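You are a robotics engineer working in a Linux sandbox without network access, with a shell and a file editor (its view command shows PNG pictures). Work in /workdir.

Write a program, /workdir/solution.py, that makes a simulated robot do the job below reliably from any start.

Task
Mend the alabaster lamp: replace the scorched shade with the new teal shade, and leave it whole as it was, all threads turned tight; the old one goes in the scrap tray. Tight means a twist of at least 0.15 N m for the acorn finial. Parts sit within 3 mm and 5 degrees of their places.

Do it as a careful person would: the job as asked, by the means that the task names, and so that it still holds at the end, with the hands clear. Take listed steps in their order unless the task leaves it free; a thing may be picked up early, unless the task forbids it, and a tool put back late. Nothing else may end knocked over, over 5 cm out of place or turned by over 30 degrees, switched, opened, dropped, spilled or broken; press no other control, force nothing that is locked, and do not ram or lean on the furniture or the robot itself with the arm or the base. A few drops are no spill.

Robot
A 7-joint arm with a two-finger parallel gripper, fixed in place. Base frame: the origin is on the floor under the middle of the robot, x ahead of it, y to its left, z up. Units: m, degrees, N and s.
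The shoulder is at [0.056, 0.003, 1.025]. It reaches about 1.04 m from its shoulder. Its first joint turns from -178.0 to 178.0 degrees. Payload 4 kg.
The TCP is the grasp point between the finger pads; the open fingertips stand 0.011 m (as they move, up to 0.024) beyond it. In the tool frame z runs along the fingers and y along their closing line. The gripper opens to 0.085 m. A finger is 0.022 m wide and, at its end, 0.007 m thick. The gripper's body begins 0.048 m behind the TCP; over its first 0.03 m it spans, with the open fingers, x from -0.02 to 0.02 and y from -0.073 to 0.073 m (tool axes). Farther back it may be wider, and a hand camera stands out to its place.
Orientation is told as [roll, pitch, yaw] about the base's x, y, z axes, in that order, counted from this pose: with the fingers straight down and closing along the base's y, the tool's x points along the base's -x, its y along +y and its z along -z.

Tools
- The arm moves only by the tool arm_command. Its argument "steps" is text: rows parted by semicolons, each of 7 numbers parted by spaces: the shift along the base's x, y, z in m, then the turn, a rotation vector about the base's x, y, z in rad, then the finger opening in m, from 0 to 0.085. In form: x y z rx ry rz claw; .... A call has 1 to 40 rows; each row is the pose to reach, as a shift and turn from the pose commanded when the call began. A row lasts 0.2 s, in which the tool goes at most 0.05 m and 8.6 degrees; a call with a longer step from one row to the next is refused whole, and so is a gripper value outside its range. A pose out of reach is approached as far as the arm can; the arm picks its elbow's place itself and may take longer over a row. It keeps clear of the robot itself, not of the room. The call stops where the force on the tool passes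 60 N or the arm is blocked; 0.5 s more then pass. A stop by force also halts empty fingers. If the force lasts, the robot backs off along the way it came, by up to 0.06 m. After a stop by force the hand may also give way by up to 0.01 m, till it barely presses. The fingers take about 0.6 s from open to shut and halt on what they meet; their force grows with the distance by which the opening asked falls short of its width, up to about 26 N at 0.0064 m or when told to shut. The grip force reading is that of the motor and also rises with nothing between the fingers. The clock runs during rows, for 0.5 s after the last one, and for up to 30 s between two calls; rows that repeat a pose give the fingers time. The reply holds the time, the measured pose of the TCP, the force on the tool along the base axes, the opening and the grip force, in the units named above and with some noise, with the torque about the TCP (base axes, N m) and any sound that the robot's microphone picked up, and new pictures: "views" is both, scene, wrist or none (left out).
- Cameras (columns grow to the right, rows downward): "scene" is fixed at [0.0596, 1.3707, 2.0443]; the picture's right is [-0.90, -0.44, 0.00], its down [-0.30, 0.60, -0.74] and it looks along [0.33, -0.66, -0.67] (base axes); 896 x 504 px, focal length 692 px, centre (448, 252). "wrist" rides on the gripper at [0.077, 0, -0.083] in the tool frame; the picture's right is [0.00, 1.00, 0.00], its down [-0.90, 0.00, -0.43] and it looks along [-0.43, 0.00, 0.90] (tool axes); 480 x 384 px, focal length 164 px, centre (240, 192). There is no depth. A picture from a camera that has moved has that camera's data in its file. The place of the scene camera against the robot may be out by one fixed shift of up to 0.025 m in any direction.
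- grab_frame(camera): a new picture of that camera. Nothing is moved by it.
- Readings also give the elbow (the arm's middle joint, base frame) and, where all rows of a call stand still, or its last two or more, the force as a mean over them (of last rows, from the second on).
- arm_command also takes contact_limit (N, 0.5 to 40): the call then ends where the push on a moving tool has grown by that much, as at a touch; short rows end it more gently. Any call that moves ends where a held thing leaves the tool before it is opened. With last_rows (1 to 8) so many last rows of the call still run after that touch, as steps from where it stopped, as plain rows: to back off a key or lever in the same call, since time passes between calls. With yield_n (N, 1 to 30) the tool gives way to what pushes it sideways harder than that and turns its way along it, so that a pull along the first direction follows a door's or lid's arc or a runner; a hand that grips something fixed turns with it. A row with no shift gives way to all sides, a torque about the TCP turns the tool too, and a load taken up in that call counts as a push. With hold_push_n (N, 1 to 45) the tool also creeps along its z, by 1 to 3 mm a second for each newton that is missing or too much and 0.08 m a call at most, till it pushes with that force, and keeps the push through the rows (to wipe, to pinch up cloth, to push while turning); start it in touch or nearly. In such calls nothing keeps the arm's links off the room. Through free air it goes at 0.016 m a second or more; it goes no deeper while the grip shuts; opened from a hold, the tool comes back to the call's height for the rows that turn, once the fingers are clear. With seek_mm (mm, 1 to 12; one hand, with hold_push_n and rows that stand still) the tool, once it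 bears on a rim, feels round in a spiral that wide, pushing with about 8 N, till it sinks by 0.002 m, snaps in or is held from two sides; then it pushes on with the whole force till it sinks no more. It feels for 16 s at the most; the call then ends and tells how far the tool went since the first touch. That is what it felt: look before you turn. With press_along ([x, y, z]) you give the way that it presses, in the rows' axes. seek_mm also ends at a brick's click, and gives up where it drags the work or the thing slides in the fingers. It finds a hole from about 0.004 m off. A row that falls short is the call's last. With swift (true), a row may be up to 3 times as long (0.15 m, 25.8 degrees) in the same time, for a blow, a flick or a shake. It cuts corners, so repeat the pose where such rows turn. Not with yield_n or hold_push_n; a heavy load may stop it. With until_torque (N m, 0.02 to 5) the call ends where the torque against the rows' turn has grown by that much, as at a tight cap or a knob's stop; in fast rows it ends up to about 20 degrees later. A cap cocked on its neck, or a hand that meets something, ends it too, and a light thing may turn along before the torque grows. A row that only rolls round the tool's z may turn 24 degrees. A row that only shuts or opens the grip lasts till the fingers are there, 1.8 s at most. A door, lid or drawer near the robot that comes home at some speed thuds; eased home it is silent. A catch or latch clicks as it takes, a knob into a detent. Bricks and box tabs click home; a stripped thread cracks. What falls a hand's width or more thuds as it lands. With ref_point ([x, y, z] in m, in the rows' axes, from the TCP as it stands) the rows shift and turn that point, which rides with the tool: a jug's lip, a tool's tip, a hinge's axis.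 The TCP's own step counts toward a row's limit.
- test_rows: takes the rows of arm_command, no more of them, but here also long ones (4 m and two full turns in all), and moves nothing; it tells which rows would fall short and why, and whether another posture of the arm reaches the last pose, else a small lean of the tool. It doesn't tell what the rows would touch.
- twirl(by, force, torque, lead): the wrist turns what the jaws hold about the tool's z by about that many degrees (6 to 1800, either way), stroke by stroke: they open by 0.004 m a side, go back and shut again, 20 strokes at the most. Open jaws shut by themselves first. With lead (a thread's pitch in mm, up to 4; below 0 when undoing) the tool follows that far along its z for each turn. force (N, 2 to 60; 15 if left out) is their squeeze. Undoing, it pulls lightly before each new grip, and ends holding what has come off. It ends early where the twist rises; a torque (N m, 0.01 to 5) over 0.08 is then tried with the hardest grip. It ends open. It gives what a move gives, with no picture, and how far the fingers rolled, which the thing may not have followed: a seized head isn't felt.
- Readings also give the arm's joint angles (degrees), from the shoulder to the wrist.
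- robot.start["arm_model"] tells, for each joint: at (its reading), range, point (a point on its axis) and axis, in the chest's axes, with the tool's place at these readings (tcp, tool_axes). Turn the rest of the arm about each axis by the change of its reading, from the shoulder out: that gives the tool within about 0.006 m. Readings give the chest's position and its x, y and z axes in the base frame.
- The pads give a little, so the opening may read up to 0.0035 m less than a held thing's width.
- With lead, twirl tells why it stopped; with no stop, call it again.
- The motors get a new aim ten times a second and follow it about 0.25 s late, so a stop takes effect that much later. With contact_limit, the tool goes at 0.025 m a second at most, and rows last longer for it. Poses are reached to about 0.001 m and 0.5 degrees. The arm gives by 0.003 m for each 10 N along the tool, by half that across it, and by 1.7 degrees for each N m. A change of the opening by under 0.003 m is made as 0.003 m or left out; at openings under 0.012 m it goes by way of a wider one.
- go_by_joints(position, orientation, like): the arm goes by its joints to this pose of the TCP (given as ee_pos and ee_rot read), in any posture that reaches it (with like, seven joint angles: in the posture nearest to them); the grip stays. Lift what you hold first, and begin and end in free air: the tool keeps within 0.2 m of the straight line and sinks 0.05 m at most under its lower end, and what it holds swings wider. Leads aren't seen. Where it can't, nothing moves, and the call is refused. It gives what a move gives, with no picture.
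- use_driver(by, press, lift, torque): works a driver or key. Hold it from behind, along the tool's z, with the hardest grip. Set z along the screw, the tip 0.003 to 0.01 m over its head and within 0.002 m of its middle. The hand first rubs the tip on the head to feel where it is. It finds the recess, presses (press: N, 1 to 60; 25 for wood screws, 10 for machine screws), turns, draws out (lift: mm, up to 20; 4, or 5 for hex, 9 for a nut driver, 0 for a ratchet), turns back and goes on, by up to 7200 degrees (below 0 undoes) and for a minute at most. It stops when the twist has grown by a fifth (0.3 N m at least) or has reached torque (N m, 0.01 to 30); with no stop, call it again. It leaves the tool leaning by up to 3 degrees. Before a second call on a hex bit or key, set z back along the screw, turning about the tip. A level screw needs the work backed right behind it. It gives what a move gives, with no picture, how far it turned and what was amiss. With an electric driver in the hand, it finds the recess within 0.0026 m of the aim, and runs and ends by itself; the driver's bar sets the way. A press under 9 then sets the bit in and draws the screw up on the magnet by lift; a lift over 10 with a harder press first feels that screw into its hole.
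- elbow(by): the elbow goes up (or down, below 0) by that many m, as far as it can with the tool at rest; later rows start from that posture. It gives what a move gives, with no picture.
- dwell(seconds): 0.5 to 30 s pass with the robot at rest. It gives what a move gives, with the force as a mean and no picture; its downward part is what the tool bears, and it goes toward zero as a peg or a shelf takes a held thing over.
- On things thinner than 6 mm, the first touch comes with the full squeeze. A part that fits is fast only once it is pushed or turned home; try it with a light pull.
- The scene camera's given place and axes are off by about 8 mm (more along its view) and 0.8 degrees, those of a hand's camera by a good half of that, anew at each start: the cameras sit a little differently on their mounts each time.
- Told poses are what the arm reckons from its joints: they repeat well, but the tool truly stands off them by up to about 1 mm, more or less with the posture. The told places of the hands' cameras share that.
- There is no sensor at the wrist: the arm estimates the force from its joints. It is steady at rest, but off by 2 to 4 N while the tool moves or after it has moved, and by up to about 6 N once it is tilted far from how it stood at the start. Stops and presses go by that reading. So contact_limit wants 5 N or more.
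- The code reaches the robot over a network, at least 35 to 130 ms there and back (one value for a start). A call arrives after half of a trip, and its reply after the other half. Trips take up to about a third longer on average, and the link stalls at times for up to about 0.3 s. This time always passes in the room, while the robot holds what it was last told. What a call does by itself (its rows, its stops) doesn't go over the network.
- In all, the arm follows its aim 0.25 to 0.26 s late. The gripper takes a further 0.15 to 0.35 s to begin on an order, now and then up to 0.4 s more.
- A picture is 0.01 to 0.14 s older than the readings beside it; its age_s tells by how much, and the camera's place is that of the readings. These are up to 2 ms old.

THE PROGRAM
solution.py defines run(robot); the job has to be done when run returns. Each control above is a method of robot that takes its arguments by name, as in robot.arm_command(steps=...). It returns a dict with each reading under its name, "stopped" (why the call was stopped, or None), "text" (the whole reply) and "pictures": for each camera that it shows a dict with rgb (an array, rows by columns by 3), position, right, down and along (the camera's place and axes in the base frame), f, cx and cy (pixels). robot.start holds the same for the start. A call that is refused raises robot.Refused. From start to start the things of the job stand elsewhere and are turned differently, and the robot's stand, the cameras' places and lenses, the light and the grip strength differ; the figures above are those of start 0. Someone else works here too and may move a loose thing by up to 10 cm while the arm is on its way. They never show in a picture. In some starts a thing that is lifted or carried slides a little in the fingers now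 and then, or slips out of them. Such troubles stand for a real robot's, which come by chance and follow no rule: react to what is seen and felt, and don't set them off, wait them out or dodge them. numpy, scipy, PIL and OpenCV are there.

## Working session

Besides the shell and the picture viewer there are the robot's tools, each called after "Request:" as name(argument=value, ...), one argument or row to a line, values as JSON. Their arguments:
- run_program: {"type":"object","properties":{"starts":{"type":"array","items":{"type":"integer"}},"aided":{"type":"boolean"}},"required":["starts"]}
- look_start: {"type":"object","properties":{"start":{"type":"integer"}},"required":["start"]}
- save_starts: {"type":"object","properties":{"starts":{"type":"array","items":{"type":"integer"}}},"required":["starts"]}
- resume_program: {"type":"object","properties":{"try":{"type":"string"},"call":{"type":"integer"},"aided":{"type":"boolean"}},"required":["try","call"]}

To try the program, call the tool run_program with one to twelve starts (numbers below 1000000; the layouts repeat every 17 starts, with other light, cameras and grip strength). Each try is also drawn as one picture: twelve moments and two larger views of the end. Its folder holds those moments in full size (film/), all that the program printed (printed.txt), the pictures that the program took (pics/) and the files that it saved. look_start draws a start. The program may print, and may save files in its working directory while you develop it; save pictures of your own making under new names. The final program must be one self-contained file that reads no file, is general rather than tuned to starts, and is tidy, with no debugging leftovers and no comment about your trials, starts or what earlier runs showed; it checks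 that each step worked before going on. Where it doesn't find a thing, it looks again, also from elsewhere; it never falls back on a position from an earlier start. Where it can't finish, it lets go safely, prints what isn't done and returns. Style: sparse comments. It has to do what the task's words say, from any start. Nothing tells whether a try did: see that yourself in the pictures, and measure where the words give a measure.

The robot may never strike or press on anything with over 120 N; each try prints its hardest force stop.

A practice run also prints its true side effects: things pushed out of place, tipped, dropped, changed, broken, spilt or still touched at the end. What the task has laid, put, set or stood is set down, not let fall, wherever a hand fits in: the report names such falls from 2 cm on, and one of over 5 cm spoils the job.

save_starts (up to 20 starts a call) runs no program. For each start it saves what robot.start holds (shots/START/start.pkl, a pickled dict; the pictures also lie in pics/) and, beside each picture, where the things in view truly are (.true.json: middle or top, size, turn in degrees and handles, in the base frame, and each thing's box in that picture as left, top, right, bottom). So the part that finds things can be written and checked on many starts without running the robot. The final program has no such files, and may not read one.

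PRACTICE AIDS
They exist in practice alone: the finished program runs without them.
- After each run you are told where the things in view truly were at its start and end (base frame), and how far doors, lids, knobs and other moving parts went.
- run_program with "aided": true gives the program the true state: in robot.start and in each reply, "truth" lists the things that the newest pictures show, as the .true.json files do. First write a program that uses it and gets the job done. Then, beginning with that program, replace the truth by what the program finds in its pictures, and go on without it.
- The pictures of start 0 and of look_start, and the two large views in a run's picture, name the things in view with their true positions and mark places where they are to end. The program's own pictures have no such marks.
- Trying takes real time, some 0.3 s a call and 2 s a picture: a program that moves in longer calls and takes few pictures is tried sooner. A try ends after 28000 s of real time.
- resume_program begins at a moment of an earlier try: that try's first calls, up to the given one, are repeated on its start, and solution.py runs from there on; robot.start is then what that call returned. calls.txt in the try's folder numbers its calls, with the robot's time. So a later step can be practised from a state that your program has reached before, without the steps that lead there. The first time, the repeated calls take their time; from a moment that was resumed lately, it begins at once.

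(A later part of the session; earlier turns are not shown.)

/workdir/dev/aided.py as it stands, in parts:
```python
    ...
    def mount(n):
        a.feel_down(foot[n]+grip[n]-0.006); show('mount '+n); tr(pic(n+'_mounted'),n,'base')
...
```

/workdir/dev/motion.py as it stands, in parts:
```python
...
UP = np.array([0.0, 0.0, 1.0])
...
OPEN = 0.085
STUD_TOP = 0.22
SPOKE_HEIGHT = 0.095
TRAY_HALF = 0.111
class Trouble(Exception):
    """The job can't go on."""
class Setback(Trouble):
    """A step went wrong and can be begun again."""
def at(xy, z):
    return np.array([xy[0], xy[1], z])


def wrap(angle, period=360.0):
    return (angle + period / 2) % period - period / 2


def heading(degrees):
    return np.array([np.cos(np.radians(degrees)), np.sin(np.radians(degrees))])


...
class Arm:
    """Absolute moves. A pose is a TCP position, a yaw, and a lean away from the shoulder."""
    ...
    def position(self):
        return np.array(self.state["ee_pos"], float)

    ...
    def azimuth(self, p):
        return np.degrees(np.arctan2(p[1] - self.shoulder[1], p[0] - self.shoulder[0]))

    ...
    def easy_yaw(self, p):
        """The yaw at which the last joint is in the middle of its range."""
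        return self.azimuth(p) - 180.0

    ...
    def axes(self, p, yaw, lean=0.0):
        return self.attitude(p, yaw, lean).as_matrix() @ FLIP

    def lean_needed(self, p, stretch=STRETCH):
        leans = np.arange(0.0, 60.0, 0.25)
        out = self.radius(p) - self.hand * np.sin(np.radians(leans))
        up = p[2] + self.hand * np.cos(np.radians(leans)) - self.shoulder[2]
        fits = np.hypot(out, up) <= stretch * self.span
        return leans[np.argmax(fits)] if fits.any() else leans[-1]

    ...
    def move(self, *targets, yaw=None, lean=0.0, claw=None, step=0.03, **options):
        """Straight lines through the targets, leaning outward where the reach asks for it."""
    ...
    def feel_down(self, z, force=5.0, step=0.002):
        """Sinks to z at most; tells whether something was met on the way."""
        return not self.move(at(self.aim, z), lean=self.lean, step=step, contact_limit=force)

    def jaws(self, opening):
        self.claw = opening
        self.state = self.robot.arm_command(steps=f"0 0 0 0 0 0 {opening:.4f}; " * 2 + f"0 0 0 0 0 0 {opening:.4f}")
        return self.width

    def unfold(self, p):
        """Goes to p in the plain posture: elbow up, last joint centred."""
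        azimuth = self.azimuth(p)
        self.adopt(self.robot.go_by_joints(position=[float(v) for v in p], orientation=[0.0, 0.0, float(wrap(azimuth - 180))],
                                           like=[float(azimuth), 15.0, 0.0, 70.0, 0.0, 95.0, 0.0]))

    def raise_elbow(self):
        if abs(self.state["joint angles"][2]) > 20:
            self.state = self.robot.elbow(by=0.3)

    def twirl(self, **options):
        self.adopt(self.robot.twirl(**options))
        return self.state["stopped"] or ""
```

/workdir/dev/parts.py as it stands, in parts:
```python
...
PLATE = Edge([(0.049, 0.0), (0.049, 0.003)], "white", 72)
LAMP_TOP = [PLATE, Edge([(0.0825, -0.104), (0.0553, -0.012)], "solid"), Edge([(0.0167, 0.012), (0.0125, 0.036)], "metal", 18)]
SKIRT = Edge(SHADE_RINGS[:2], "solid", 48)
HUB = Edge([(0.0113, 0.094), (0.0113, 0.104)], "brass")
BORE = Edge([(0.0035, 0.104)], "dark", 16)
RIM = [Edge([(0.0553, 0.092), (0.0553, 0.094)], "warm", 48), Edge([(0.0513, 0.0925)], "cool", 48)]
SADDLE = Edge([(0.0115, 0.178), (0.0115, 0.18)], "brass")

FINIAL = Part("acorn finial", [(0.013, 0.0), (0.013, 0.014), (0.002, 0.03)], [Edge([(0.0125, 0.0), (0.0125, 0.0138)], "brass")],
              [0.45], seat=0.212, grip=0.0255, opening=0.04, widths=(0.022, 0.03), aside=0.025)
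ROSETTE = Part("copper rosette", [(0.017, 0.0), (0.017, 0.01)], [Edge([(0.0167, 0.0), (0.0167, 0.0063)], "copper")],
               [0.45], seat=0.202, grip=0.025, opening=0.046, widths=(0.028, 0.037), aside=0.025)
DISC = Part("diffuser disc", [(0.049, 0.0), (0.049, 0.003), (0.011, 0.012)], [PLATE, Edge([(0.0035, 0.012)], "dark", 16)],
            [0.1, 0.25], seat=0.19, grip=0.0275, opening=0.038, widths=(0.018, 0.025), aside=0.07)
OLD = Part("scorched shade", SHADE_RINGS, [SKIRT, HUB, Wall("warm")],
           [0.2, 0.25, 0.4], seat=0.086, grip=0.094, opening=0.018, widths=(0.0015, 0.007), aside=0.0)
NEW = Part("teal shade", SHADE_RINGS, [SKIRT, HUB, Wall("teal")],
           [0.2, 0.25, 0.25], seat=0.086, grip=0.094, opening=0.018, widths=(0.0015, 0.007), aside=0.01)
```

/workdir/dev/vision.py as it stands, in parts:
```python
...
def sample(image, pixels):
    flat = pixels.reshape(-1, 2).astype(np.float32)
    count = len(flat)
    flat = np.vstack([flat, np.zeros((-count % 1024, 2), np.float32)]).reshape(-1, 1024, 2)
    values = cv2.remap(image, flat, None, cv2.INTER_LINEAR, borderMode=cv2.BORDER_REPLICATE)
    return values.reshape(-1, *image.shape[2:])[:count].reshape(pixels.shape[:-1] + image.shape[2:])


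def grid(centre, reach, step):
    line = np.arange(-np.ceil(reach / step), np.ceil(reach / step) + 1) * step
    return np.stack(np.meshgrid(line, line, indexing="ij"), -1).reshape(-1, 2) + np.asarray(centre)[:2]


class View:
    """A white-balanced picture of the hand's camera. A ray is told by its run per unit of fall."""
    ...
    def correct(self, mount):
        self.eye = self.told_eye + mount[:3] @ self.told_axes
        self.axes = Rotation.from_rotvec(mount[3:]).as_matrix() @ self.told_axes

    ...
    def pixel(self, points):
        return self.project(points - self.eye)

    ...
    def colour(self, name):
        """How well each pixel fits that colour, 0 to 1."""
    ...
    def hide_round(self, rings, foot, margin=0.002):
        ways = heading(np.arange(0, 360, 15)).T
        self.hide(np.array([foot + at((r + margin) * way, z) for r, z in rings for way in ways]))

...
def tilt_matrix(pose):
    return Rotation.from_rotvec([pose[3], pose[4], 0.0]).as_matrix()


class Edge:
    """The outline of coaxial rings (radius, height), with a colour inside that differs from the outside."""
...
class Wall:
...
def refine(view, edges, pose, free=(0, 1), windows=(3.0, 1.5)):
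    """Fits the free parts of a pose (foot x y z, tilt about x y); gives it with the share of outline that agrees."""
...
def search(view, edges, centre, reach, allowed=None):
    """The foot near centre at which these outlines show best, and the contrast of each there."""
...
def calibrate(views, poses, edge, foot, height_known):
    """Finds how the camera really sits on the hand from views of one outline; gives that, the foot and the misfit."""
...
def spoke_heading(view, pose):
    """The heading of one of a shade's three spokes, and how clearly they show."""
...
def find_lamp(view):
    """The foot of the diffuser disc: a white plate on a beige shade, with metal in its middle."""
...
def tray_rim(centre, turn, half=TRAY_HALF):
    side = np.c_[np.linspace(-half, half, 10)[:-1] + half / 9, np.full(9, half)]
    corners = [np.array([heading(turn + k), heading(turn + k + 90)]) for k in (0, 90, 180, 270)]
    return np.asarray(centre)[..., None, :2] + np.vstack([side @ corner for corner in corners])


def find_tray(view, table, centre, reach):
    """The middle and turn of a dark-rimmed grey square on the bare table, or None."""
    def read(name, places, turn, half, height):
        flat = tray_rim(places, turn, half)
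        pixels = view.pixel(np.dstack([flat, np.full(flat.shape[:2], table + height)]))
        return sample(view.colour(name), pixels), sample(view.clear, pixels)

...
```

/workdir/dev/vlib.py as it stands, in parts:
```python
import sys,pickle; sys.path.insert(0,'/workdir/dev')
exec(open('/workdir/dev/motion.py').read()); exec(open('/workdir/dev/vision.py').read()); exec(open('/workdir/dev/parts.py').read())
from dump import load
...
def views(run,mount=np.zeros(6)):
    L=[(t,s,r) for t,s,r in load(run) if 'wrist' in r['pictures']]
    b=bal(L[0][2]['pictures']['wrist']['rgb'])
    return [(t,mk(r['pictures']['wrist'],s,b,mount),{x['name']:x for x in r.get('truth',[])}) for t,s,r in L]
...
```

View /tmp/a.png

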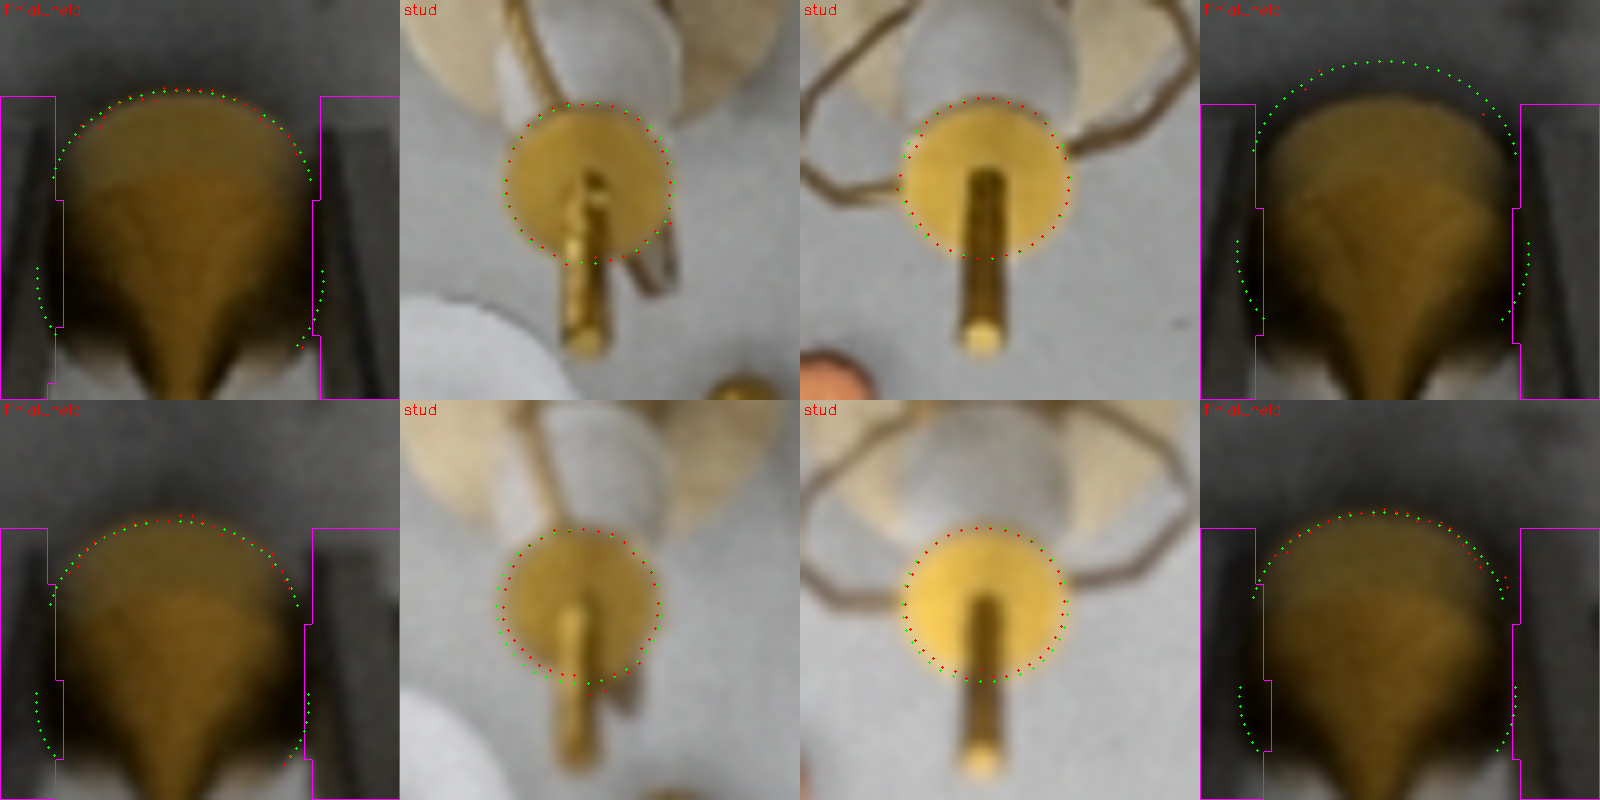

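```bash
cd /workdir/dev; python3 - <<'E'
s=open('parts.py').read()
s=s.replace('''[Edge([(0.0125, 0.0), (0.0125, 0.0138)], "brass")],
              [0.45]''','''
              [Edge([(0.0126, 0.0), (0.0123, 0.0148), (0.002, 0.029)], "brass")], [0.35]''').replace("0.03)], \n","0.03)],\n").replace("[0.45], seat=0.202","[0.5], seat=0.202").replace("[0.1, 0.25]","[0.25, 0.3]")
s+='''
LAMP_RINGS = np.array([(0.084, 0.0), (0.084, 0.086), (0.056, 0.18), (0.05, 0.195), (0.017, 0.245)])
RIM_POST = np.array([(0.012, 0.0), (0.012, 0.03)])
HAND = np.array([(x, side * y, z, r) for side in (-1, 1) for x, y, z, r in
                 ((0, 0.028, 0.01, 0.013), (0, 0.036, -0.02, 0.02), (0, 0.05, -0.065, 0.025), (0.07, 0.025, -0.1, 0.035))]
                + [(0, 0, -z, 0.05) for z in (0.11, 0.16, 0.21, 0.26)])
'''
open('parts.py','w').write(s)
E
cat > job.py <<'E'


class Bench:
    """What the hand's camera has learnt of the table and the things on it."""

    def __init__(self, robot, arm):
        self.robot, self.arm = robot, arm
        self.mount, self.balance = np.zeros(6), None
        self.table = self.lamp = self.tray = None
        self.places = {}
        self.cells = grid(arm.shoulder[:2] + [0.5, 0.0], 0.7, 0.01)
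        self.bare = np.zeros(len(self.cells), bool)

    def look(self):
        picture = self.robot.grab_frame(camera="wrist")["pictures"]["wrist"]
        if self.balance is None:
            rgb = picture["rgb"].reshape(-1, 3) + 1.0
            bright = rgb[rgb.mean(1) >= np.percentile(rgb.mean(1), 60)]
            grey = np.median(bright[np.argsort(bright[:, 0] / bright[:, 2])[:len(bright) // 2]], 0)
            self.balance = grey[1] / grey
        return View(picture, self.arm, self.balance, self.mount)

    def overviews(self):
        """Pictures of the whole table, each from another place."""
        arm = self.arm
        for x, y, z in ((0.45, 0.08, 0.2), (0.42, 0.32, 0.15), (0.45, -0.2, 0.15), (0.54, 0.1, 0.12)):
            place = arm.shoulder + [x, y, z]
            arm.move(at(arm.aim, max(arm.aim[2], place[2] - 0.04)))
            arm.move(place, yaw=180.0, lean=10.0, claw=OPEN)
            yield self.look()

    def on_lamp(self, part):
        return at(self.lamp, self.table + part.seat)

    def note_bare(self, view):
        view.hide_round(LAMP_RINGS, at(self.lamp, self.table))
        pixels = view.pixel(np.c_[self.cells, np.full(len(self.cells), self.table)])
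        seen = (sample(view.clear, pixels) > 0.99) & (np.linalg.norm(self.cells - view.eye[:2], axis=1) < 1.3 * (view.eye[2] - self.table))
        self.bare[seen] = sample(cv2.medianBlur(view.colour("bare"), 5), pixels)[seen] > 0.4

    def obstacles(self, without):
        things = [(self.lamp, LAMP_RINGS)] + [(xy, part.rings) for part, xy in self.places.items() if part is not without]
        return things + [(xy, RIM_POST) for xy in tray_rim(*self.tray)]

    def in_tray(self, xy, margin):
        centre, turn = self.tray
        return np.abs((xy - centre) @ np.array([heading(turn), heading(turn + 90)]).T).max(-1) < TRAY_HALF - margin

    def roomiest_yaw(self, p, part, lean=0.0):
        """The yaw at which the hand at p has the most room, and that room."""
        turns = np.arange(-120.0, 121.0, 10.0) * (0.5 if lean else 1.0)
        yaws = self.arm.easy_yaw(p) + turns
        balls = p + np.array([HAND[:, :3] @ self.arm.axes(p, yaw, lean).T for yaw in yaws])
        low = balls[..., 2] - HAND[:, 3] - self.table
        room = np.min([np.linalg.norm(balls[..., :2] - xy, axis=-1) - HAND[:, 3] - np.interp(low, rings[:, 1], rings[:, 0], right=-1.0)
                       for xy, rings in self.obstacles(part)], (0, 2))
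        best = np.argmax(np.minimum(room, 0.03) - 1e-4 * abs(turns))
        return yaws[best], room[best]

    def free_spot(self, part, near):
        """A place on the bare table, in upright reach and close to near, with room for the part and the hand."""
        side = int(np.sqrt(len(self.cells)))
        free = self.bare & ~self.in_tray(self.cells, -0.01)
        if part in self.places:
            free |= np.linalg.norm(self.cells - self.places[part], axis=1) < part.radius + 0.04
        room = 0.01 * cv2.distanceTransform(free.reshape(side, side).astype(np.uint8), cv2.DIST_L2, 5).ravel() - 0.005
        for xy, rings in self.obstacles(part):
            room = np.minimum(room, np.linalg.norm(self.cells - xy, axis=1) - rings[0, 0])
        room -= part.radius
        radius = np.linalg.norm(self.cells - self.arm.shoulder[:2], axis=1)
        merit = np.minimum(room, 0.05) - 0.1 * np.linalg.norm(self.cells - near, axis=1) - 0.2 * np.maximum(radius - 0.6, 0)
        if NEW in self.places and part is not NEW:
            inward = self.arm.shoulder[:2] + heading(self.arm.azimuth(self.places[NEW])) * min(self.arm.radius(self.places[NEW]), 0.66)
            merit -= np.maximum(0.14 + part.radius - np.linalg.norm(self.cells - inward, axis=1), 0)
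        fit = np.flatnonzero((room > 0.01) & (radius > 0.36) & (radius < 0.68))
        spots = []
        for cell in fit[np.argsort(-merit[fit])][:600:4]:
            yaw, gap = self.roomiest_yaw(at(self.cells[cell], self.table + part.grip), part)
            if gap > 0.005:
                spots.append((merit[cell] + min(gap, 0.025), cell, yaw))
        if not spots:
            raise Trouble(f"there is no free place for the {part.name}")
        _, cell, yaw = max(spots)
        return self.cells[cell], yaw

    def find(self, view, part, centre, reach, on_table=True):
        """The part's pose if it shows within reach of centre, else None."""
        def allowed(places):
            far = np.linalg.norm(places - self.arm.shoulder[:2], axis=1)
            return (far > 0.25) & (far < 0.98) & (np.linalg.norm(places - self.lamp, axis=1) > 0.045 + part.radius)

        foot, scores = search(view, part.cues, np.asarray(centre), reach, allowed if on_table else None)
        return refine(view, part.edges, foot)[0] if np.all(scores > part.least) else None

    def find_lying(self, view, part, reach):
        """The pose of a part that stands on the table or in the tray, tried nearest to its last known place first."""
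        for size in [r for r in (0.012, 0.13) if r < reach] + [reach]:
            for rise in (0.0, 0.015) if part.spoked else (0.0,):
                pose = self.find(view, part, at(self.places[part], self.table + rise), size)
                if pose is not None:
                    if part.spoked:
                        pose = refine(view, part.edges + RIM, pose, free=range(5), windows=(5, 3, 1.5))[0] if view.eye[2] < self.table + 0.3 else pose
                    self.places[part] = pose[:2]
                    return pose
        return None

    def seek(self, part):
        for view in self.overviews():
            if self.find_lying(view, part, 0.7) is not None:
                return
        raise Trouble(f"the {part.name} is not to be seen standing on the table")

    def seek_tray(self):
        for view in self.overviews():
            self.tray = find_tray(view, self.table, self.lamp, 0.6)
            if self.tray is not None:
                return
        raise Trouble("the scrap tray is not to be seen")

    def seek_lamp(self):
        for view in self.overviews():
            foot = find_lamp(view)
            if foot is not None:
                return view, foot
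        raise Trouble("the lamp is not to be seen")

    def survey(self):
        """Finds the things, the camera's true place on the hand, and by a touch on the disc the table's height."""
        arm = self.arm
        arm.move(at(arm.aim, arm.shoulder[2] + 0.2), yaw=arm.yaw)
        arm.unfold(arm.shoulder + [0.4, 0.08, 0.2])
        for _ in range(3):
            overview, foot = self.seek_lamp()
            views, poses = [], []
            for ahead, aside, rise, turn in ((-0.04, 0, 0.14, 0), (0, -0.04, 0.11, 90), (0, 0, 0.08, 90), (0, 0.04, 0.11, -90),
                                             (0, 0, 0.08, -90), (-0.07, 0, 0.085, 0), (0, 0, 0.075, 0)):
                shift = ahead * heading(arm.azimuth(foot)) + aside * heading(arm.azimuth(foot) + 90)
                arm.move(at(foot[:2] + shift, foot[2] + rise), yaw=arm.easy_yaw(foot) + turn)
                view = self.look()
                start, scores = search(view, LAMP_TOP, foot, 0.02)
                pose, share = refine(view, [PLATE], start, free=(0, 1, 2), windows=(4, 3, 1.5))
                if scores.min() < 0.2 or share < 0.3:
                    break
                views.append(view)
                poses.append(pose)
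                foot = pose[:3]
            else:
                self.mount, foot, misfit = calibrate(views, poses, PLATE, foot, False)
                if misfit < 0.4:
                    break
        else:
            raise Trouble("the lamp's top can't be measured")
        arm.move(foot + 0.04 * UP, claw=0.045, step=0.01)
        if not arm.feel_down(foot[2] + 0.008, step=0.001):
            raise Trouble("the diffuser disc isn't felt where it was seen")
        foot[2] = arm.position[2] - 0.0217 - 0.003
        arm.move(foot + 0.075 * UP, step=0.01)
        self.mount, foot, _ = calibrate(views, poses, PLATE, foot, True)
        self.lamp, self.table = foot[:2], foot[2] - DISC.seat
        overview.correct(self.mount)
        self.tray = find_tray(overview, self.table, self.lamp, 0.6)
        if self.tray is None:
            self.seek_tray()
        self.places[NEW] = self.lamp
        if self.find_lying(overview, NEW, 0.7) is None:
            self.seek(NEW)
        self.note_bare(overview)


class Job:
    def __init__(self, robot):
        self.arm = Arm(robot)
        self.bench = Bench(robot, self.arm)
        self.held = None
        self.offset = np.zeros(3)
        self.spoke_yaw = None
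        self.top = FINIAL

    # Moving

    def check_hold(self):
        part = self.held
        if part and (self.arm.lost_hold or not part.widths[0] <= self.arm.width <= part.widths[1]):
            self.bench.places[part] = (self.arm.position + self.hanging())[:2]
            self.held = None
            raise Setback(f"the {part.name} left the fingers")

    def go(self, *targets, **options):
        arrived = self.arm.move(*targets, **options)
        self.check_hold()
        if not arrived:
            raise Setback("the arm was stopped on its way")

    def feel(self, target, force=5.0, step=0.0015, **options):
        """Goes gently; tells whether something was met."""
        met = not self.arm.move(target, step=step, contact_limit=force, **options)
        self.check_hold()
        return met

    def travel(self, target, **options):
        """Goes over the lamp's top to a place above target, and down to it."""
        arm = self.arm
        high = max(self.bench.table + STUD_TOP + (0.03 + self.held.grip if self.held else 0.055), target[2])
        way = [target]
        if np.linalg.norm((target - arm.aim)[:2]) > 0.03:
            way = [at(arm.aim, max(high, arm.aim[2])), at(target, high), target]
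        self.go(*way, step=0.02 if self.held else 0.03, **options)
        arm.raise_elbow()

    def hanging(self, yaw=None):
        """From the TCP to the held part's foot."""
        if yaw is None:
            return self.arm.turn.apply(self.offset)
        return Rotation.from_euler("z", yaw, degrees=True).apply(self.offset)

    def shut_on(self, part, foot):
        arm = self.arm
        arm.jaws(0.0)
        if not part.widths[0] <= arm.width <= part.widths[1]:
            arm.jaws(part.opening)
            return False
        self.held, self.offset = part, arm.turn.inv().apply(foot - arm.position)
        self.offset[1] *= arm.lean > 0
        return True

    def let_go(self, rise=0.06):
        arm = self.arm
        arm.jaws(self.held.opening)
        self.held = None
        self.go(arm.aim - rise * arm.axes(arm.aim, arm.yaw, arm.lean)[:, 2], lean=arm.lean, step=0.015)

    # Taking hold

    def spoke_grips(self, view, pose):
        """Pinches on a shade's spokes as (TCP, yaw, lean), the handiest first."""
        arm = self.arm
        first, clarity = spoke_heading(view, pose)
        if clarity < 8:
            raise Setback("the shade's spokes don't show")
        easy, grips = arm.easy_yaw(pose), []
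        for turn in sorted(wrap(first + np.array([0, 120, 240]) - easy), key=abs):
            lean = arm.lean_needed(pose[:3] + at(0.026 * heading(easy + turn), 0.125), 0.985)
            lean = lean and max(lean, 4.0)
            out = 0.026 + 0.008 * np.sin(np.radians(lean))
            p = pose[:3] + tilt_matrix(pose) @ at(out * heading(easy + turn), NEW.grip)
            run, side = heading(easy + turn - arm.easy_yaw(p))
            grips.append((p, arm.easy_yaw(p) + np.degrees(np.arctan2(side, run * np.cos(np.radians(lean)))), lean))
        return grips

    def table_grip(self, view, part, pose):
        if part.spoked:
            return self.spoke_grips(view, pose)[0]
        p = pose[:3] + part.grip * UP
        lean = self.arm.lean_needed(p + 0.03 * UP, 0.985)
        lean = lean and max(lean, 4.0)
        yaw, room = self.bench.roomiest_yaw(p, part, lean)
        if room < -0.008:
            raise Trouble(f"there is no room for the hand at the {part.name}")
        return p + 0.011 * np.sin(np.radians(lean)) * UP, yaw, lean

    def pick(self, part):
        """Takes a part from the table or the tray, looking again up to the last moment. Tells the hand's lean."""
        arm, bench = self.arm, self.bench
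        xy = bench.places[part]
        lean = arm.lean_needed(at(xy, bench.table + part.grip + 0.06))
        back = heading(arm.easy_yaw(xy)) * (0.026 * part.spoked + 0.1 * np.sin(np.radians(lean)))
        yaw = arm.easy_yaw(xy) if part.spoked else bench.roomiest_yaw(at(xy, bench.table + part.grip), part, lean)[0]
        self.travel(at(xy + back, bench.table + (0.19 if part.spoked else 0.15)), yaw=yaw, lean=lean, claw=part.opening)
        view = bench.look()
        pose = bench.find_lying(view, part, 0.25)
        if pose is None:
            bench.seek(part)
        if pose is None or np.linalg.norm(pose[:2] - xy) > 0.04:
            raise Setback(f"the {part.name} has been moved")
        p, yaw, lean = self.table_grip(view, part, pose)
        axis = arm.axes(p, yaw, lean)[:, 2]
        self.go(at(p - 0.05 * axis, arm.aim[2]), yaw=yaw, lean=lean)
        for depth, leeway in ((0.05, 0.006), (0.0, 0.004)):
            met = self.feel(p - depth * axis, force=7.0, step=0.005 if depth else 0.003, lean=lean)
            seen = None if met else bench.find_lying(bench.look(), part, 0.012)
            if seen is None or np.linalg.norm(seen[:2] - pose[:2]) > leeway:
                self.go(p - 0.09 * axis, lean=lean)
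                raise Setback(f"the {part.name} isn't where it was")
            if depth:
                p, pose = p + seen[:3] - pose[:3], seen
        if not self.shut_on(part, pose[:3]):
            self.go(p - 0.09 * axis, lean=lean)
            raise Setback(f"the fingers missed the {part.name}")
        return lean

    def fetch(self, part):
        """Gets a part into the upright hand; one that stands too far off is first set down nearer."""
        arm, bench = self.arm, self.bench
        while lean := self.pick(part):
            xy, _ = bench.free_spot(part, bench.places[part])
            floor, turn = arm.aim[2], arm.azimuth(xy) - arm.azimuth(arm.aim)
            goal = xy - Rotation.from_euler("z", turn, degrees=True).apply(self.hanging())[:2]
            self.go(arm.aim + 0.035 * UP - at(0.03 * heading(arm.azimuth(arm.aim)), 0), lean=lean, step=0.01)
            if self.feel(at(goal, floor + 0.035), force=8.0, step=0.005, yaw=arm.yaw + turn, lean=lean):
                xy = (arm.position + self.hanging())[:2]
            self.feel(at(arm.aim, floor - 0.004), lean=lean)
            bench.places[part] = xy
            self.let_go()
        del bench.places[part]
        self.go(arm.aim + 0.03 * UP, step=0.01)

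    # The lamp

    def fix_lamp(self, view, reach=0.012):
        """Measures the lamp's axis by what is uppermost on it."""
        bench, top = self.bench, self.top
        if top is None:
            edges, foot = [SADDLE], at(bench.lamp, bench.table)
        elif top.spoked:
            edges, foot = [HUB, SKIRT] + (RIM if top is NEW else []), bench.on_lamp(top)
        else:
            edges, foot = [PLATE] + [Edge(ROSETTE.edges[0].rings + [0, 0.012], "copper")] * (top is ROSETTE), bench.on_lamp(DISC)
        foot, scores = search(view, edges[:2], foot, reach)
        pose, share = refine(view, edges, foot)
        if scores[0] < 0.3 or share < 0.15:
            return False
        bench.lamp = pose[:2]
        return True

    def over_lamp(self, rise, aside=0.0, **options):
        """Goes over the lamp's axis and gives a picture in which that axis was found."""
        arm, bench = self.arm, self.bench
        for _ in range(4):
            before = bench.lamp
            yaw = options.setdefault("yaw", arm.easy_yaw(before))
            shift = aside * heading(yaw) - (self.hanging(yaw)[:2] if self.held else 0)
            self.travel(at(before + shift, bench.table + rise), **options)
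            view = bench.look()
            if self.held:
                view.hide_round(self.held.rings[-1:] if self.held.spoked else self.held.rings, arm.position + self.hanging())
            if not (self.fix_lamp(view) or self.fix_lamp(view, 0.13)):
                aside += 0.015
            elif np.linalg.norm(bench.lamp - before) < 0.006:
                return view
        raise Trouble("the lamp's top is not to be seen")

    def unscrew(self):
        arm, bench = self.arm, self.bench
        self.over_lamp(0.275, claw=0.045)
        foot = bench.on_lamp(FINIAL)
        if self.feel(foot + (FINIAL.grip + 0.001) * UP, force=7.0, step=0.003):
            raise Setback("the fingers met the finial")
        for _ in range(6):
            if stop := arm.twirl(by=-900, lead=-1):
                break
        if "come off" not in stop or not self.shut_on(FINIAL, at(arm.position, arm.position[2] - 0.027)):
            arm.jaws(0.045)
            self.go(at(arm.aim, bench.table + 0.275))
            raise Setback("the finial didn't come off")
        self.top = ROSETTE
        self.go(at(arm.aim, bench.table + 0.275), step=0.006)

    def take_off(self, part, below):
        """Draws the uppermost part straight up off the stud."""
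        arm, bench = self.arm, self.bench
        view = self.over_lamp(0.275, claw=part.opening)
        foot = bench.on_lamp(part)
        grips = self.spoke_grips(view, np.r_[foot, 0, 0]) if part.spoked else [(foot + part.grip * UP, arm.yaw, 0.0)]
        for p, yaw, _ in grips:
            if part.spoked:
                self.go(at(p, arm.aim[2]), yaw=yaw)
            if not self.feel(p, force=7.0, step=0.003) and self.shut_on(part, foot):
                if not self.feel(p + 0.045 * UP, force=8.0, step=0.004):
                    self.top, self.spoke_yaw = below, yaw
                    self.go(at(p, bench.table + STUD_TOP + part.grip + 0.03), step=0.015)
                    return
                self.feel(p)
                self.let_go(0.0)
            self.go(at(arm.aim, bench.table + 0.275))
        raise Setback(f"the {part.name} didn't come off")

    def set_down(self, xy, yaw):
        """Lowers the held part till it stands, and lets go; or tells that something is in the way."""
        arm, bench, part = self.arm, self.bench, self.held
        rest = at(xy, bench.table) - self.hanging(yaw)
        self.travel(rest + 0.11 * UP, yaw=yaw)
        if self.feel(rest + 0.022 * UP, force=8.0, step=0.005) or (self.feel(rest - 0.012 * UP) and arm.position[2] > rest[2] + 0.019):
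            self.go(rest + 0.13 * UP)
            return False
        bench.places[part] = xy
        self.let_go()
        return True

    def lay_aside(self):
        arm, bench, part = self.arm, self.bench, self.held
        view = bench.look()
        view.hide_round(part.rings, arm.position + self.hanging())
        if NEW in bench.places:
            bench.find_lying(view, NEW, 0.13)
        bench.note_bare(view)
        for _ in range(4):
            xy, yaw = bench.free_spot(part, bench.lamp)
            if self.set_down(xy, yaw):
                bench.find_lying(bench.look(), part, 0.012)
                return
            bench.bare &= np.linalg.norm(bench.cells - xy, axis=1) > 0.04
        raise Trouble(f"the {part.name} can't be laid aside")

    def scrap(self):
        arm, bench = self.arm, self.bench
        for _ in range(3):
            xy = bench.tray[0]
            yaw = arm.easy_yaw(xy) + np.clip(wrap(arm.yaw - arm.easy_yaw(arm.aim)), -60, 60)
            if self.set_down(xy, yaw):
                break
            view = bench.look()
            view.hide_round(OLD.rings, arm.position + self.hanging())
            bench.tray = find_tray(view, bench.table, xy, 0.13) or bench.tray
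        else:
            raise Trouble("the scorched shade doesn't go into the tray")
        self.go(at(arm.aim + at(0.03 * heading(arm.yaw), 0), bench.table + 0.27))
        view = bench.look()
        pose = bench.find_lying(view, OLD, 0.13)
        view.hide_round(OLD.rings, at(bench.places[OLD], bench.table))
        bench.tray = find_tray(view, bench.table, xy, 0.13) or bench.tray
        if pose is None or not bench.in_tray(pose[:2], OLD.radius - 0.004):
            raise Setback("the scorched shade isn't in the tray")

    def fix_held(self, view):
        """Measures where the held part sits in the fingers; tells how far it has tipped."""
        arm, part = self.arm, self.held
        foot, scores = search(view, [HUB, BORE] if part.spoked else part.edges[::-1], arm.position + self.hanging(), 0.005)
        if scores[0] < 0.2:
            raise Setback(f"the {part.name} doesn't show in the fingers")
        tipped = 0.0
        if part.spoked:
            pose = refine(view, [HUB, BORE, SKIRT] + RIM, foot, free=range(5), windows=(5, 3, 1.5))[0]
            foot = pose[:3] + (tilt_matrix(pose)[:, 2] - UP) * SPOKE_HEIGHT
            foot = refine(view, [BORE], foot)[0][:3]
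            tipped = np.degrees(np.hypot(*pose[3:]))
        else:
            foot = refine(view, part.edges, foot)[0][:3]
        self.offset = arm.turn.inv().apply(foot - arm.position)
        return tipped

    def put_on(self, part):
        """Threads the held part on to the stud and lowers it to its seat; the finial only to the thread's start."""
        arm, bench = self.arm, self.bench
        yaw = self.spoke_yaw if part.spoked else arm.easy_yaw(bench.lamp)
        if part.spoked:
            self.over_lamp(STUD_TOP + part.grip + 0.03, part.aside, yaw=yaw)
        entry = STUD_TOP - SPOKE_HEIGHT * part.spoked
        seat = entry - 0.002 if part is FINIAL else part.seat
        for nudge in [(0, 0), (0, 0), (1, 0), (-1, 0), (0, 1), (0, -1), (1.5, 1.5), (-1.5, -1.5), (-1.5, 1.5), (1.5, -1.5)]:
            self.over_lamp(entry + part.grip + 0.016, part.aside, yaw=yaw)
            if self.fix_held(bench.look()) > 3.5 or (part is FINIAL and abs(self.offset[0]) > 0.0015):
                self.lay_aside()
                raise Setback(f"the {part.name} sits askew in the fingers")
            base = at(bench.lamp + 0.0014 * np.array(nudge), bench.table) - self.hanging(yaw)
            self.go(base + (entry + 0.012) * UP, step=0.01)
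            self.go(base + (entry + 0.003) * UP + at(np.clip((base - arm.position)[:2], -0.001, 0.001) / 2, 0), step=0.003)
            self.feel(at(arm.aim, base[2] + seat - 0.002), step=0.001)
            if self.is_on(part, arm.position[2] - base[2] - seat):
                self.top = part
                return
            self.go(base + (entry + 0.016) * UP, step=0.006)
        self.lay_aside()
        raise Trouble(f"the {part.name} doesn't go on to the stud")

    def is_on(self, part, short):
        return short < (0.0012 if part is FINIAL else 0.003)

    def screw(self):
        arm, bench = self.arm, self.bench
        self.held, rolled, firm = None, 0.0, 0
        for _ in range(8):
            stop = arm.twirl(by=900, lead=1, torque=0.22)
            firm = firm + 1 if "torque" in stop else 0
            if firm == 2 or (stop and not firm):
                break
        arm.jaws(0.045)
        self.go(at(arm.aim, bench.table + 0.275), step=0.01)
        if firm < 2:
            raise Trouble("the finial didn't turn tight")

    # The steps

    def attempt(self, step, *arguments):
        for _ in range(7):
            try:
                return step(*arguments)
            except Setback as setback:
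                print(f"Trying again: {setback}.")
                reason = setback
        raise Trouble(reason)

    def remove(self, part, below):
        if self.held is None and self.top is part:
            self.unscrew() if part is FINIAL else self.take_off(part, below)
        if self.held is None:
            self.fetch(part)
        self.scrap() if part is OLD else self.lay_aside()

    def fit(self, part):
        if self.held is None:
            self.fetch(part)
        self.put_on(part)
        self.screw() if part is FINIAL else self.let_go(self.bench.table + 0.275 - self.arm.aim[2])

    def withdraw(self):
        """Sets down what is held, and takes the hand clear."""
        arm, bench = self.arm, self.bench
        if self.held:
            arm.feel_down(bench.table + self.held.grip - 0.01, step=0.003)
            arm.jaws(self.held.opening)
        arm.move(at(arm.aim, max(arm.aim[2], arm.shoulder[2] + 0.03)))
        arm.move(arm.shoulder + at(0.42 * heading(arm.azimuth(arm.aim)), 0.15), claw=OPEN)


def run(robot):
    job = Job(robot)
    steps = [("finding the things", job.bench.survey)]
    for part, below in ((FINIAL, ROSETTE), (ROSETTE, DISC), (DISC, OLD), (OLD, None)):
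        steps.append((f"taking off the {part.name}", job.remove, part, below))
    steps += [(f"fitting the {part.name}", job.fit, part) for part in (NEW, DISC, ROSETTE, FINIAL)]
    try:
        while steps:
            job.attempt(*steps[0][1:])
            steps.pop(0)
        print("The lamp is mended.")
    except (Trouble, robot.Refused) as reason:
        print(f"Stopped: {reason}. Not done: {', '.join(step[0] for step in steps)}.")
    job.withdraw()
E
cat > harness.py <<'E'


import pickle, sys, traceback
_run = run
def run(robot):
    LOG = []; out = open('trace.txt', 'w'); ctx = {}
    def tag(): 
        return '>'.join(f.name for f in traceback.extract_stack() if f.name in TAGS)
    TAGS = {'survey','overviews','pick','fetch','over_lamp','unscrew','take_off','set_down','lay_aside','scrap','put_on','screw','withdraw','feel','shut_on','let_go','seek','check_seat','inspect','reseat'}
    class R:
        start = robot.start; Refused = robot.Refused
        def __getattr__(s, n):
            f = getattr(robot, n)
            def g(**k):
                r = f(**k); j = ctx.get('job')
                if n == 'grab_frame':
                    T = {x['name']: x for x in r.get('truth', [])}
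                    LOG.append((f"{ctx.get('part','')}:{tag()}", {a: b for a, b in j.arm.state.items() if a not in ('pictures', 'truth')}, dict(r, mount=j.bench.mount.copy(), table=j.bench.table, lamp=j.bench.lamp, offset=j.offset.copy())))
                    ctx['T'] = T
                    print(f"  pic {len(LOG)-1} {tag()}", file=out)
                else:
                    print(f"{r['time']:.0f} {ctx.get('part','')}:{tag()} {n if n!='arm_command' else ''} {r['ee_pos']} {r['ee_rot']} w{r['grip_width']} F{r['force']} {(r['stopped'] or '')[:70]} {r.get('heard') or ''} {r.get('fingers rolled','')}", file=out)
                out.flush(); return r
            return g
    oi = Job.__init__
    def init(s, r): oi(s, r); ctx['job'] = s
    Job.__init__ = init
    def truth(name):
        for k, x in ctx.get('T', {}).items():
            if name in k and 'centre' in x: return x
    def spy(cls, name, say):
        o = getattr(cls, name)
        def f(s, *a, **k):
            if name in ('remove', 'fit'): ctx['part'] = name[0] + a[0].name.split()[-1][:4] + ('O' if a[0] is OLD else '')
            r = o(s, *a, **k)
            if say: print(f"    {name}: {say(s, r, *a)}", file=out)
            return r
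        setattr(cls, name, f)
    mm = lambda v: np.round(np.array(v) * 1000, 1).tolist()
    def vs(name, xy):
        t = truth(name); return f" err{mm(np.array(xy[:2]) - t['centre'][:2])} tilt{t.get('tilt')}" if t else ''
    spy(Job, 'remove', None); spy(Job, 'fit', None)
    spy(Bench, 'survey', lambda s, r: f"table {s.table:.4f} mount {mm(s.mount)} lamp {mm(s.lamp)} tray {s.tray} teal {s.places[NEW]}")
    spy(Bench, 'find_lying', lambda s, r, v, p, *a: f"{p.name} " + ('None' if r is None else f"{mm(r[:3])} tilt {np.degrees(r[3:]).round(1)}" + vs(p.name, r)))
    spy(Bench, 'free_spot', lambda s, r, p, *a: f"{p.name} {mm(r[0]-s.lamp)} yaw {r[1]:.0f}")
    spy(Job, 'fix_lamp', lambda s, r, *a: f"{r} {mm(s.bench.lamp)}" + vs('base', s.bench.lamp))
    spy(Job, 'fix_held', lambda s, r, *a: f"tip {r} offset {mm(s.offset)}" + vs(s.held.name, s.arm.position + s.hanging()))
    spy(Job, 'is_on', lambda s, r, p, x: f"{r} short {x*1000:.1f}")
    try: _run(R())
    finally:
        pickle.dump(LOG, open('log.pkl', 'wb')); out.close()
E
cat > build.sh <<'E'
#!/bin/bash
cd /workdir/dev; cat motion.py vision.py parts.py job.py > ../solution.py
[ "$1" = final ] || cat harness.py >> ../solution.py
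python3 -m py_compile ../solution.py; python3 -m pyflakes ../solution.py 2>/dev/null | head
E
chmod +x build.sh; ./build.sh
```

```text
(no output)
```

Request:
run_program(
  starts=[6,2],
  aided=true,
)

```text
start 6: the program ran to its end; ended at 747 s after 274 calls; force stops 0; side effects: none; picture: runs/016_start6/film.png
truly, at the start (base frame, m): new teal shade middle [0.476, 0.346, 0.792], turned -162.0 degrees; diffuser disc middle [0.57, 0.05, 0.936], turned -90.0 degrees; copper rosette middle [0.57, 0.05, 0.947], turned -90.0 degrees; acorn finial middle [0.57, 0.05, 0.967], turned -90.0 degrees; scorched shade middle [0.57, 0.051, 0.878], turned -90.0 degrees; scrap tray top [0.55, -0.27, 0.743], turned -90.0 degrees; pygmy bulb middle [0.57, 0.05, 0.859], turned -90.0 degrees; alabaster lamp base middle [0.57, 0.05, 0.85], turned -90.0 degrees
truly, at the end (base frame, m): new teal shade middle [0.571, 0.05, 0.878], turned 150.0 degrees; diffuser disc middle [0.57, 0.051, 0.936], turned -86.0 degrees; copper rosette middle [0.57, 0.051, 0.947], turned -84.0 degrees; acorn finial middle [0.428, -0.037, 0.751], turned 63.0 degrees; scorched shade middle [0.555, -0.254, 0.796], turned -124.0 degrees; scrap tray top [0.55, -0.27, 0.743], turned -90.0 degrees; pygmy bulb middle [0.57, 0.05, 0.859], turned -90.0 degrees; alabaster lamp base middle [0.57, 0.05, 0.85], turned -90.0 degrees
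Trying again: the acorn finial left the fingers.
Trying again: the acorn finial has been moved.
Trying again: the acorn finial sits askew in the fingers.
Trying again: the acorn finial sits askew in the fingers.
Trying again: the acorn finial sits askew in the fingers.
Trying again: the acorn finial sits askew in the fingers.
Trying again: the acorn finial sits askew in the fingers.
Stopped: the acorn finial sits askew in the fingers. Not done: fitting the acorn finial.

start 2: the program ran to its end; ended at 495 s after 120 calls; force stops 0; side effects: none; picture: runs/016_start2/film.png
truly, at the start (base frame, m): new teal shade middle [0.735, 0.466, 0.792], turned 157.0 degrees; diffuser disc middle [0.67, 0.15, 0.936], turned -90.0 degrees; copper rosette middle [0.67, 0.15, 0.947], turned -90.0 degrees; acorn finial middle [0.67, 0.15, 0.967], turned -90.0 degrees; scorched shade middle [0.67, 0.151, 0.878], turned -90.0 degrees; scrap tray top [0.65, -0.17, 0.743], turned -90.0 degrees
truly, at the end (base frame, m): new teal shade middle [0.735, 0.466, 0.792], turned 157.0 degrees; diffuser disc middle [0.521, 0.14, 0.746], turned 34.0 degrees; copper rosette middle [0.53, 0.22, 0.745], turned 13.0 degrees; acorn finial middle [0.561, 0.03, 0.755], turned 168.0 degrees; scorched shade middle [0.649, -0.163, 0.796], turned -120.0 degrees; scrap tray top [0.65, -0.17, 0.743], turned -90.0 degrees; pygmy bulb middle [0.67, 0.15, 0.859], turned -90.0 degrees
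Trying again: the teal shade has been moved.
Trying again: the teal shade has been moved.
Trying again: the teal shade has been moved.
Trying again: the teal shade has been moved.
Trying again: the teal shade has been moved.
Trying again: the teal shade has been moved.
Trying again: the teal shade has been moved.
Stopped: the teal shade has been moved. Not done: fitting the teal shade, fitting the diffuser disc, fitting the copper rosette, fitting the acorn finial.
```

```bash
cd /workdir; grep -n "^    " runs/016_start6/trace.txt | cut -c1-170 | head -62; grep -n "facorn\|ffini" runs/016_start6/trace.txt | head -22 | cut -c1-190
```

```text
23:    find_lying: teal shade [482.4, 350.4, 739.9] tilt [0. 0.] err[6.4, 4.4] tilt0
24:    survey: table 0.7399 mount [4.5, 3.2, 8.8, -15.0, 14.0, 2.4] lamp [570.1, 50.7] tray (array([ 0.55411749, -0.25459646]), np.float64(0.0)) teal [0.48238442 0.350417
27:    fix_lamp: True [570.5, 50.0] err[0.5, 0.0] tilt0
35:    find_lying: teal shade [478.7, 338.8, 739.9] tilt [0. 0.] err[2.7, -7.2] tilt0
36:    free_spot: acorn finial [-140.6, -80.1] yaw -295
44:    find_lying: acorn finial [430.4, -27.4, 739.9] tilt [0. 0.] err[0.4, 2.6] tilt0
47:    fix_lamp: True [569.1, 49.5] err[-0.9, -0.5] tilt0
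53:    find_lying: teal shade [478.4, 347.6, 739.9] tilt [0. 0.] err[2.4, 1.6] tilt0
54:    free_spot: copper rosette [50.8, 160.4] yaw -149
62:    find_lying: copper rosette [620.8, 210.1, 739.9] tilt [0. 0.] err[-0.2, 0.1] tilt0
65:    fix_lamp: True [571.1, 50.5] err[1.1, 0.5] tilt0
71:    find_lying: teal shade [478.4, 347.1, 739.9] tilt [0. 0.] err[2.4, 1.1] tilt0
72:    free_spot: diffuser disc [158.8, -110.6] yaw -185
79:    find_lying: diffuser disc [727.7, -59.3, 739.9] tilt [0. 0.] err[-1.3, 0.7] tilt0
82:    fix_lamp: True [570.9, 50.6] err[0.9, 0.6] tilt0
95:    find_lying: scorched shade [553.9, -253.2, 739.9] tilt [0. 0.] err[-1.1, 0.8] tilt0
98:    find_lying: teal shade [475.2, 346.9, 740.1] tilt [ 1.  -0.5] err[-0.8, 0.9] tilt0
102:    find_lying: teal shade [474.6, 346.0, 739.3] tilt [ 0.8 -0.9] err[-1.4, 0.0] tilt0
105:    find_lying: teal shade [474.1, 345.2, 737.8] tilt [ 0.8 -1. ] err[-1.9, -0.8] tilt0
110:    fix_lamp: True [569.7, 51.0] err[-0.3, 1.0] tilt0
113:    fix_lamp: True [568.7, 50.6] err[-1.3, 0.6] tilt0
115:    fix_held: tip 1.593042707107716 offset [-24.2, 1.1, -95.2] err[-4.5, 1.7] tilt0
119:    is_on: False short 38.7
123:    fix_lamp: True [567.5, 50.8] err[-2.5, 0.8] tilt0
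125:    fix_held: tip 1.2501918221059036 offset [-24.5, 1.5, -95.7] err[-4.1, 1.2] tilt0
130:    is_on: True short -1.9
135:    find_lying: diffuser disc [729.0, -58.5, 739.9] tilt [0. 0.] err[-0.0, 1.5] tilt0
139:    find_lying: diffuser disc [727.3, -59.4, 739.9] tilt [0. 0.] err[-1.7, 0.6] tilt0
142:    find_lying: diffuser disc [726.5, -60.2, 739.9] tilt [0. 0.] err[-2.5, -0.2] tilt0
147:    fix_lamp: True [568.6, 49.5] err[-1.4, -0.5] tilt0
149:    fix_held: tip 0.0 offset [-1.3, 2.3, -27.3] err[0.0, -2.3] tilt0
153:    is_on: False short 20.2
157:    fix_lamp: True [568.4, 49.8] err[-1.6, -0.2] tilt0
159:    fix_held: tip 0.0 offset [-1.0, 2.1, -27.3] err[-0.4, -1.8] tilt0
163:    is_on: False short 28.4
167:    fix_lamp: True [568.7, 49.9] err[-1.3, -0.1] tilt0
169:    fix_held: tip 0.0 offset [-1.4, 1.6, -27.3] err[-0.0, -2.1] tilt0
173:    is_on: True short 0.1
178:    find_lying: copper rosette [620.8, 211.0, 739.9] tilt [0. 0.] err[-0.2, 1.0] tilt0
182:    find_lying: copper rosette [620.8, 210.3, 739.9] tilt [0. 0.] err[-0.2, 0.3] tilt0
185:    find_lying: copper rosette [621.8, 209.4, 739.9] tilt [0. 0.] err[0.8, -0.6] tilt0
190:    fix_lamp: True [568.3, 50.3] err[-1.7, 0.3] tilt0
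192:    fix_held: tip 0.0 offset [0.7, 1.2, -24.8] err[-1.2, -0.8] tilt0
196:    is_on: True short -0.2
202:    find_lying: acorn finial [431.0, -27.9, 739.9] tilt [0. 0.] err[1.0, 2.1] tilt0
206:    find_lying: acorn finial [430.0, -27.5, 739.9] tilt [0. 0.] err[-0.0, 2.5] tilt0
209:    find_lying: acorn finial [428.5, -28.4, 739.9] tilt [0. 0.] err[-1.5, 1.6] tilt0
216:    find_lying: acorn finial [411.8, -67.4, 739.9] tilt [0. 0.] err[2.8, 6.6] tilt127
219:    find_lying: acorn finial [409.7, -68.3, 739.9] tilt [0. 0.] err[0.7, 5.7] tilt127
223:    find_lying: acorn finial [407.7, -69.2, 739.9] tilt [0. 0.] err[-1.3, 4.8] tilt127
226:    find_lying: acorn finial [407.4, -70.3, 739.9] tilt [0. 0.] err[-1.6, 3.7] tilt127
231:    fix_lamp: True [568.3, 50.3] err[-1.7, 0.3] tilt0
233:    fix_held: tip 0.0 offset [3.9, 1.0, -26.7] err[-6.0, 1.9] tilt139
235:    free_spot: acorn finial [-138.4, -80.4] yaw -295
243:    find_lying: acorn finial [430.2, -33.3, 739.9] tilt [0. 0.] err[4.2, 1.7] tilt127
247:    find_lying: acorn finial [431.0, -34.5, 739.9] tilt [0. 0.] err[5.0, 0.5] tilt127
251:    find_lying: acorn finial [430.3, -32.9, 739.9] tilt [0. 0.] err[4.3, 2.1] tilt127
254:    find_lying: acorn finial [428.8, -34.3, 739.9] tilt [0. 0.] err[2.8, 0.7] tilt127
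259:    fix_lamp: True [568.0, 50.4] err[-2.0, 0.4] tilt0
261:    fix_held: tip 0.0 offset [2.4, 0.6, -26.0] err[-6.7, 2.7] tilt140
263:    free_spot: acorn finial [-138.1, -80.5] yaw -295
271:    find_lying: acorn finial [430.1, -33.7, 739.9] tilt [0. 0.] err[4.1, 1.3] tilt127
199:528 ffini:fetch>pick  [0.4297, -0.0273, 0.8895] [0.2, 0.0, 65.9] w0.0405 F[-2.4, -0.2, 1.5]   
200:529 ffini:fetch>pick elbow [0.4301, -0.0275, 0.8901] [0.1, 0.0, 65.9] w0.0405 F[-2.2, -0.3, 1.4]   
203:530 ffini:fetch>pick  [0.4313, -0.0276, 0.8903] [0.1, 0.0, 65.9] w0.0405 F[-1.6, 0.0, 0.3]   
204:533 ffini:fetch>pick>feel  [0.4311, -0.0283, 0.8151] [0.2, 0.0, 65.9] w0.0405 F[-1.7, 0.5, 0.7]   
207:538 ffini:fetch>pick>feel  [0.4298, -0.0276, 0.7649] [0.1, 0.0, 65.9] w0.0405 F[-1.4, -0.5, 1.0]   
210:539 ffini:fetch>pick>shut_on  [0.43, -0.0277, 0.7651] [0.2, 0.0, 65.9] w0.0255 F[-1.9, -0.2, 1.0]   
211:541 ffini:fetch  [0.4295, -0.0278, 0.7952] [0.1, 0.0, 65.9] w0.0255 F[-2.9, 0.1, -2.5]   
212:542 ffini:put_on>over_lamp  [0.4303, -0.0279, 0.8509] [0.0, -0.1, 65.9] w0.0 F[-2.0, 0.3, -2.2] stopped in row 4: the held thing left the tool; the commanded pose is   
213:543 ffini:fetch>pick  [0.4307, -0.028, 0.8903] [0.1, -0.1, 65.9] w0.04 F[-0.4, 0.5, -1.5]   
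214:544 ffini:fetch>pick elbow [0.4306, -0.028, 0.8901] [0.1, 0.0, 65.9] w0.04 F[-0.4, 0.7, -1.5]   
217:549 ffini:fetch>pick  [0.4123, -0.0682, 0.8893] [0.1, 0.1, 149.3] w0.04 F[-2.1, -0.5, 0.3]   
220:550 ffini:fetch>pick  [0.4103, -0.0689, 0.8898] [0.1, 0.2, 159.0] w0.04 F[0.1, 0.5, -0.1]   
221:554 ffini:fetch>pick>feel  [0.4101, -0.0688, 0.8154] [0.1, 0.1, 158.9] w0.04 F[-1.9, 0.9, 1.9]   
224:558 ffini:fetch>pick>feel  [0.408, -0.0692, 0.7656] [0.1, 0.1, 158.9] w0.04 F[-1.3, 0.5, -0.5]   
227:560 ffini:fetch>pick>shut_on  [0.4081, -0.0693, 0.7666] [0.1, 0.2, 159.4] w0.0268 F[-2.6, 0.4, 1.4]   
228:561 ffini:fetch  [0.4084, -0.0691, 0.7956] [0.1, 0.2, 159.4] w0.0268 F[-3.3, -0.5, -2.2]   
229:566 ffini:put_on>over_lamp  [0.5438, 0.0482, 1.0013] [-0.2, 0.0, -173.9] w0.0268 F[-2.1, 1.5, 0.4]   
236:572 ffini:put_on>lay_aside>set_down  [0.4293, -0.0346, 0.8768] [0.0, -0.2, 65.6] w0.0268 F[-1.1, 0.5, 0.8]   
237:573 ffini:put_on>lay_aside>set_down elbow [0.4293, -0.0346, 0.8768] [0.0, -0.2, 65.6] w0.0268 F[-1.2, 0.4, 0.3]   
238:578 ffini:put_on>lay_aside>set_down>feel  [0.4295, -0.0343, 0.788] [0.0, -0.2, 65.6] w0.0268 F[-0.7, 0.5, 0.5]   
239:582 ffini:put_on>lay_aside>set_down>feel  [0.4291, -0.034, 0.7676] [0.0, -0.2, 65.6] w0.0268 F[-2.4, -0.8, 0.4] stopped in row 17: the force on the tool changed by as much as was ask  
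240:583 ffini:put_on>lay_aside>set_down>let_go  [0.4291, -0.0339, 0.7676] [0.0, -0.2, 65.6] w0.0407 F[-2.3, -0.6, 0.3]   
```

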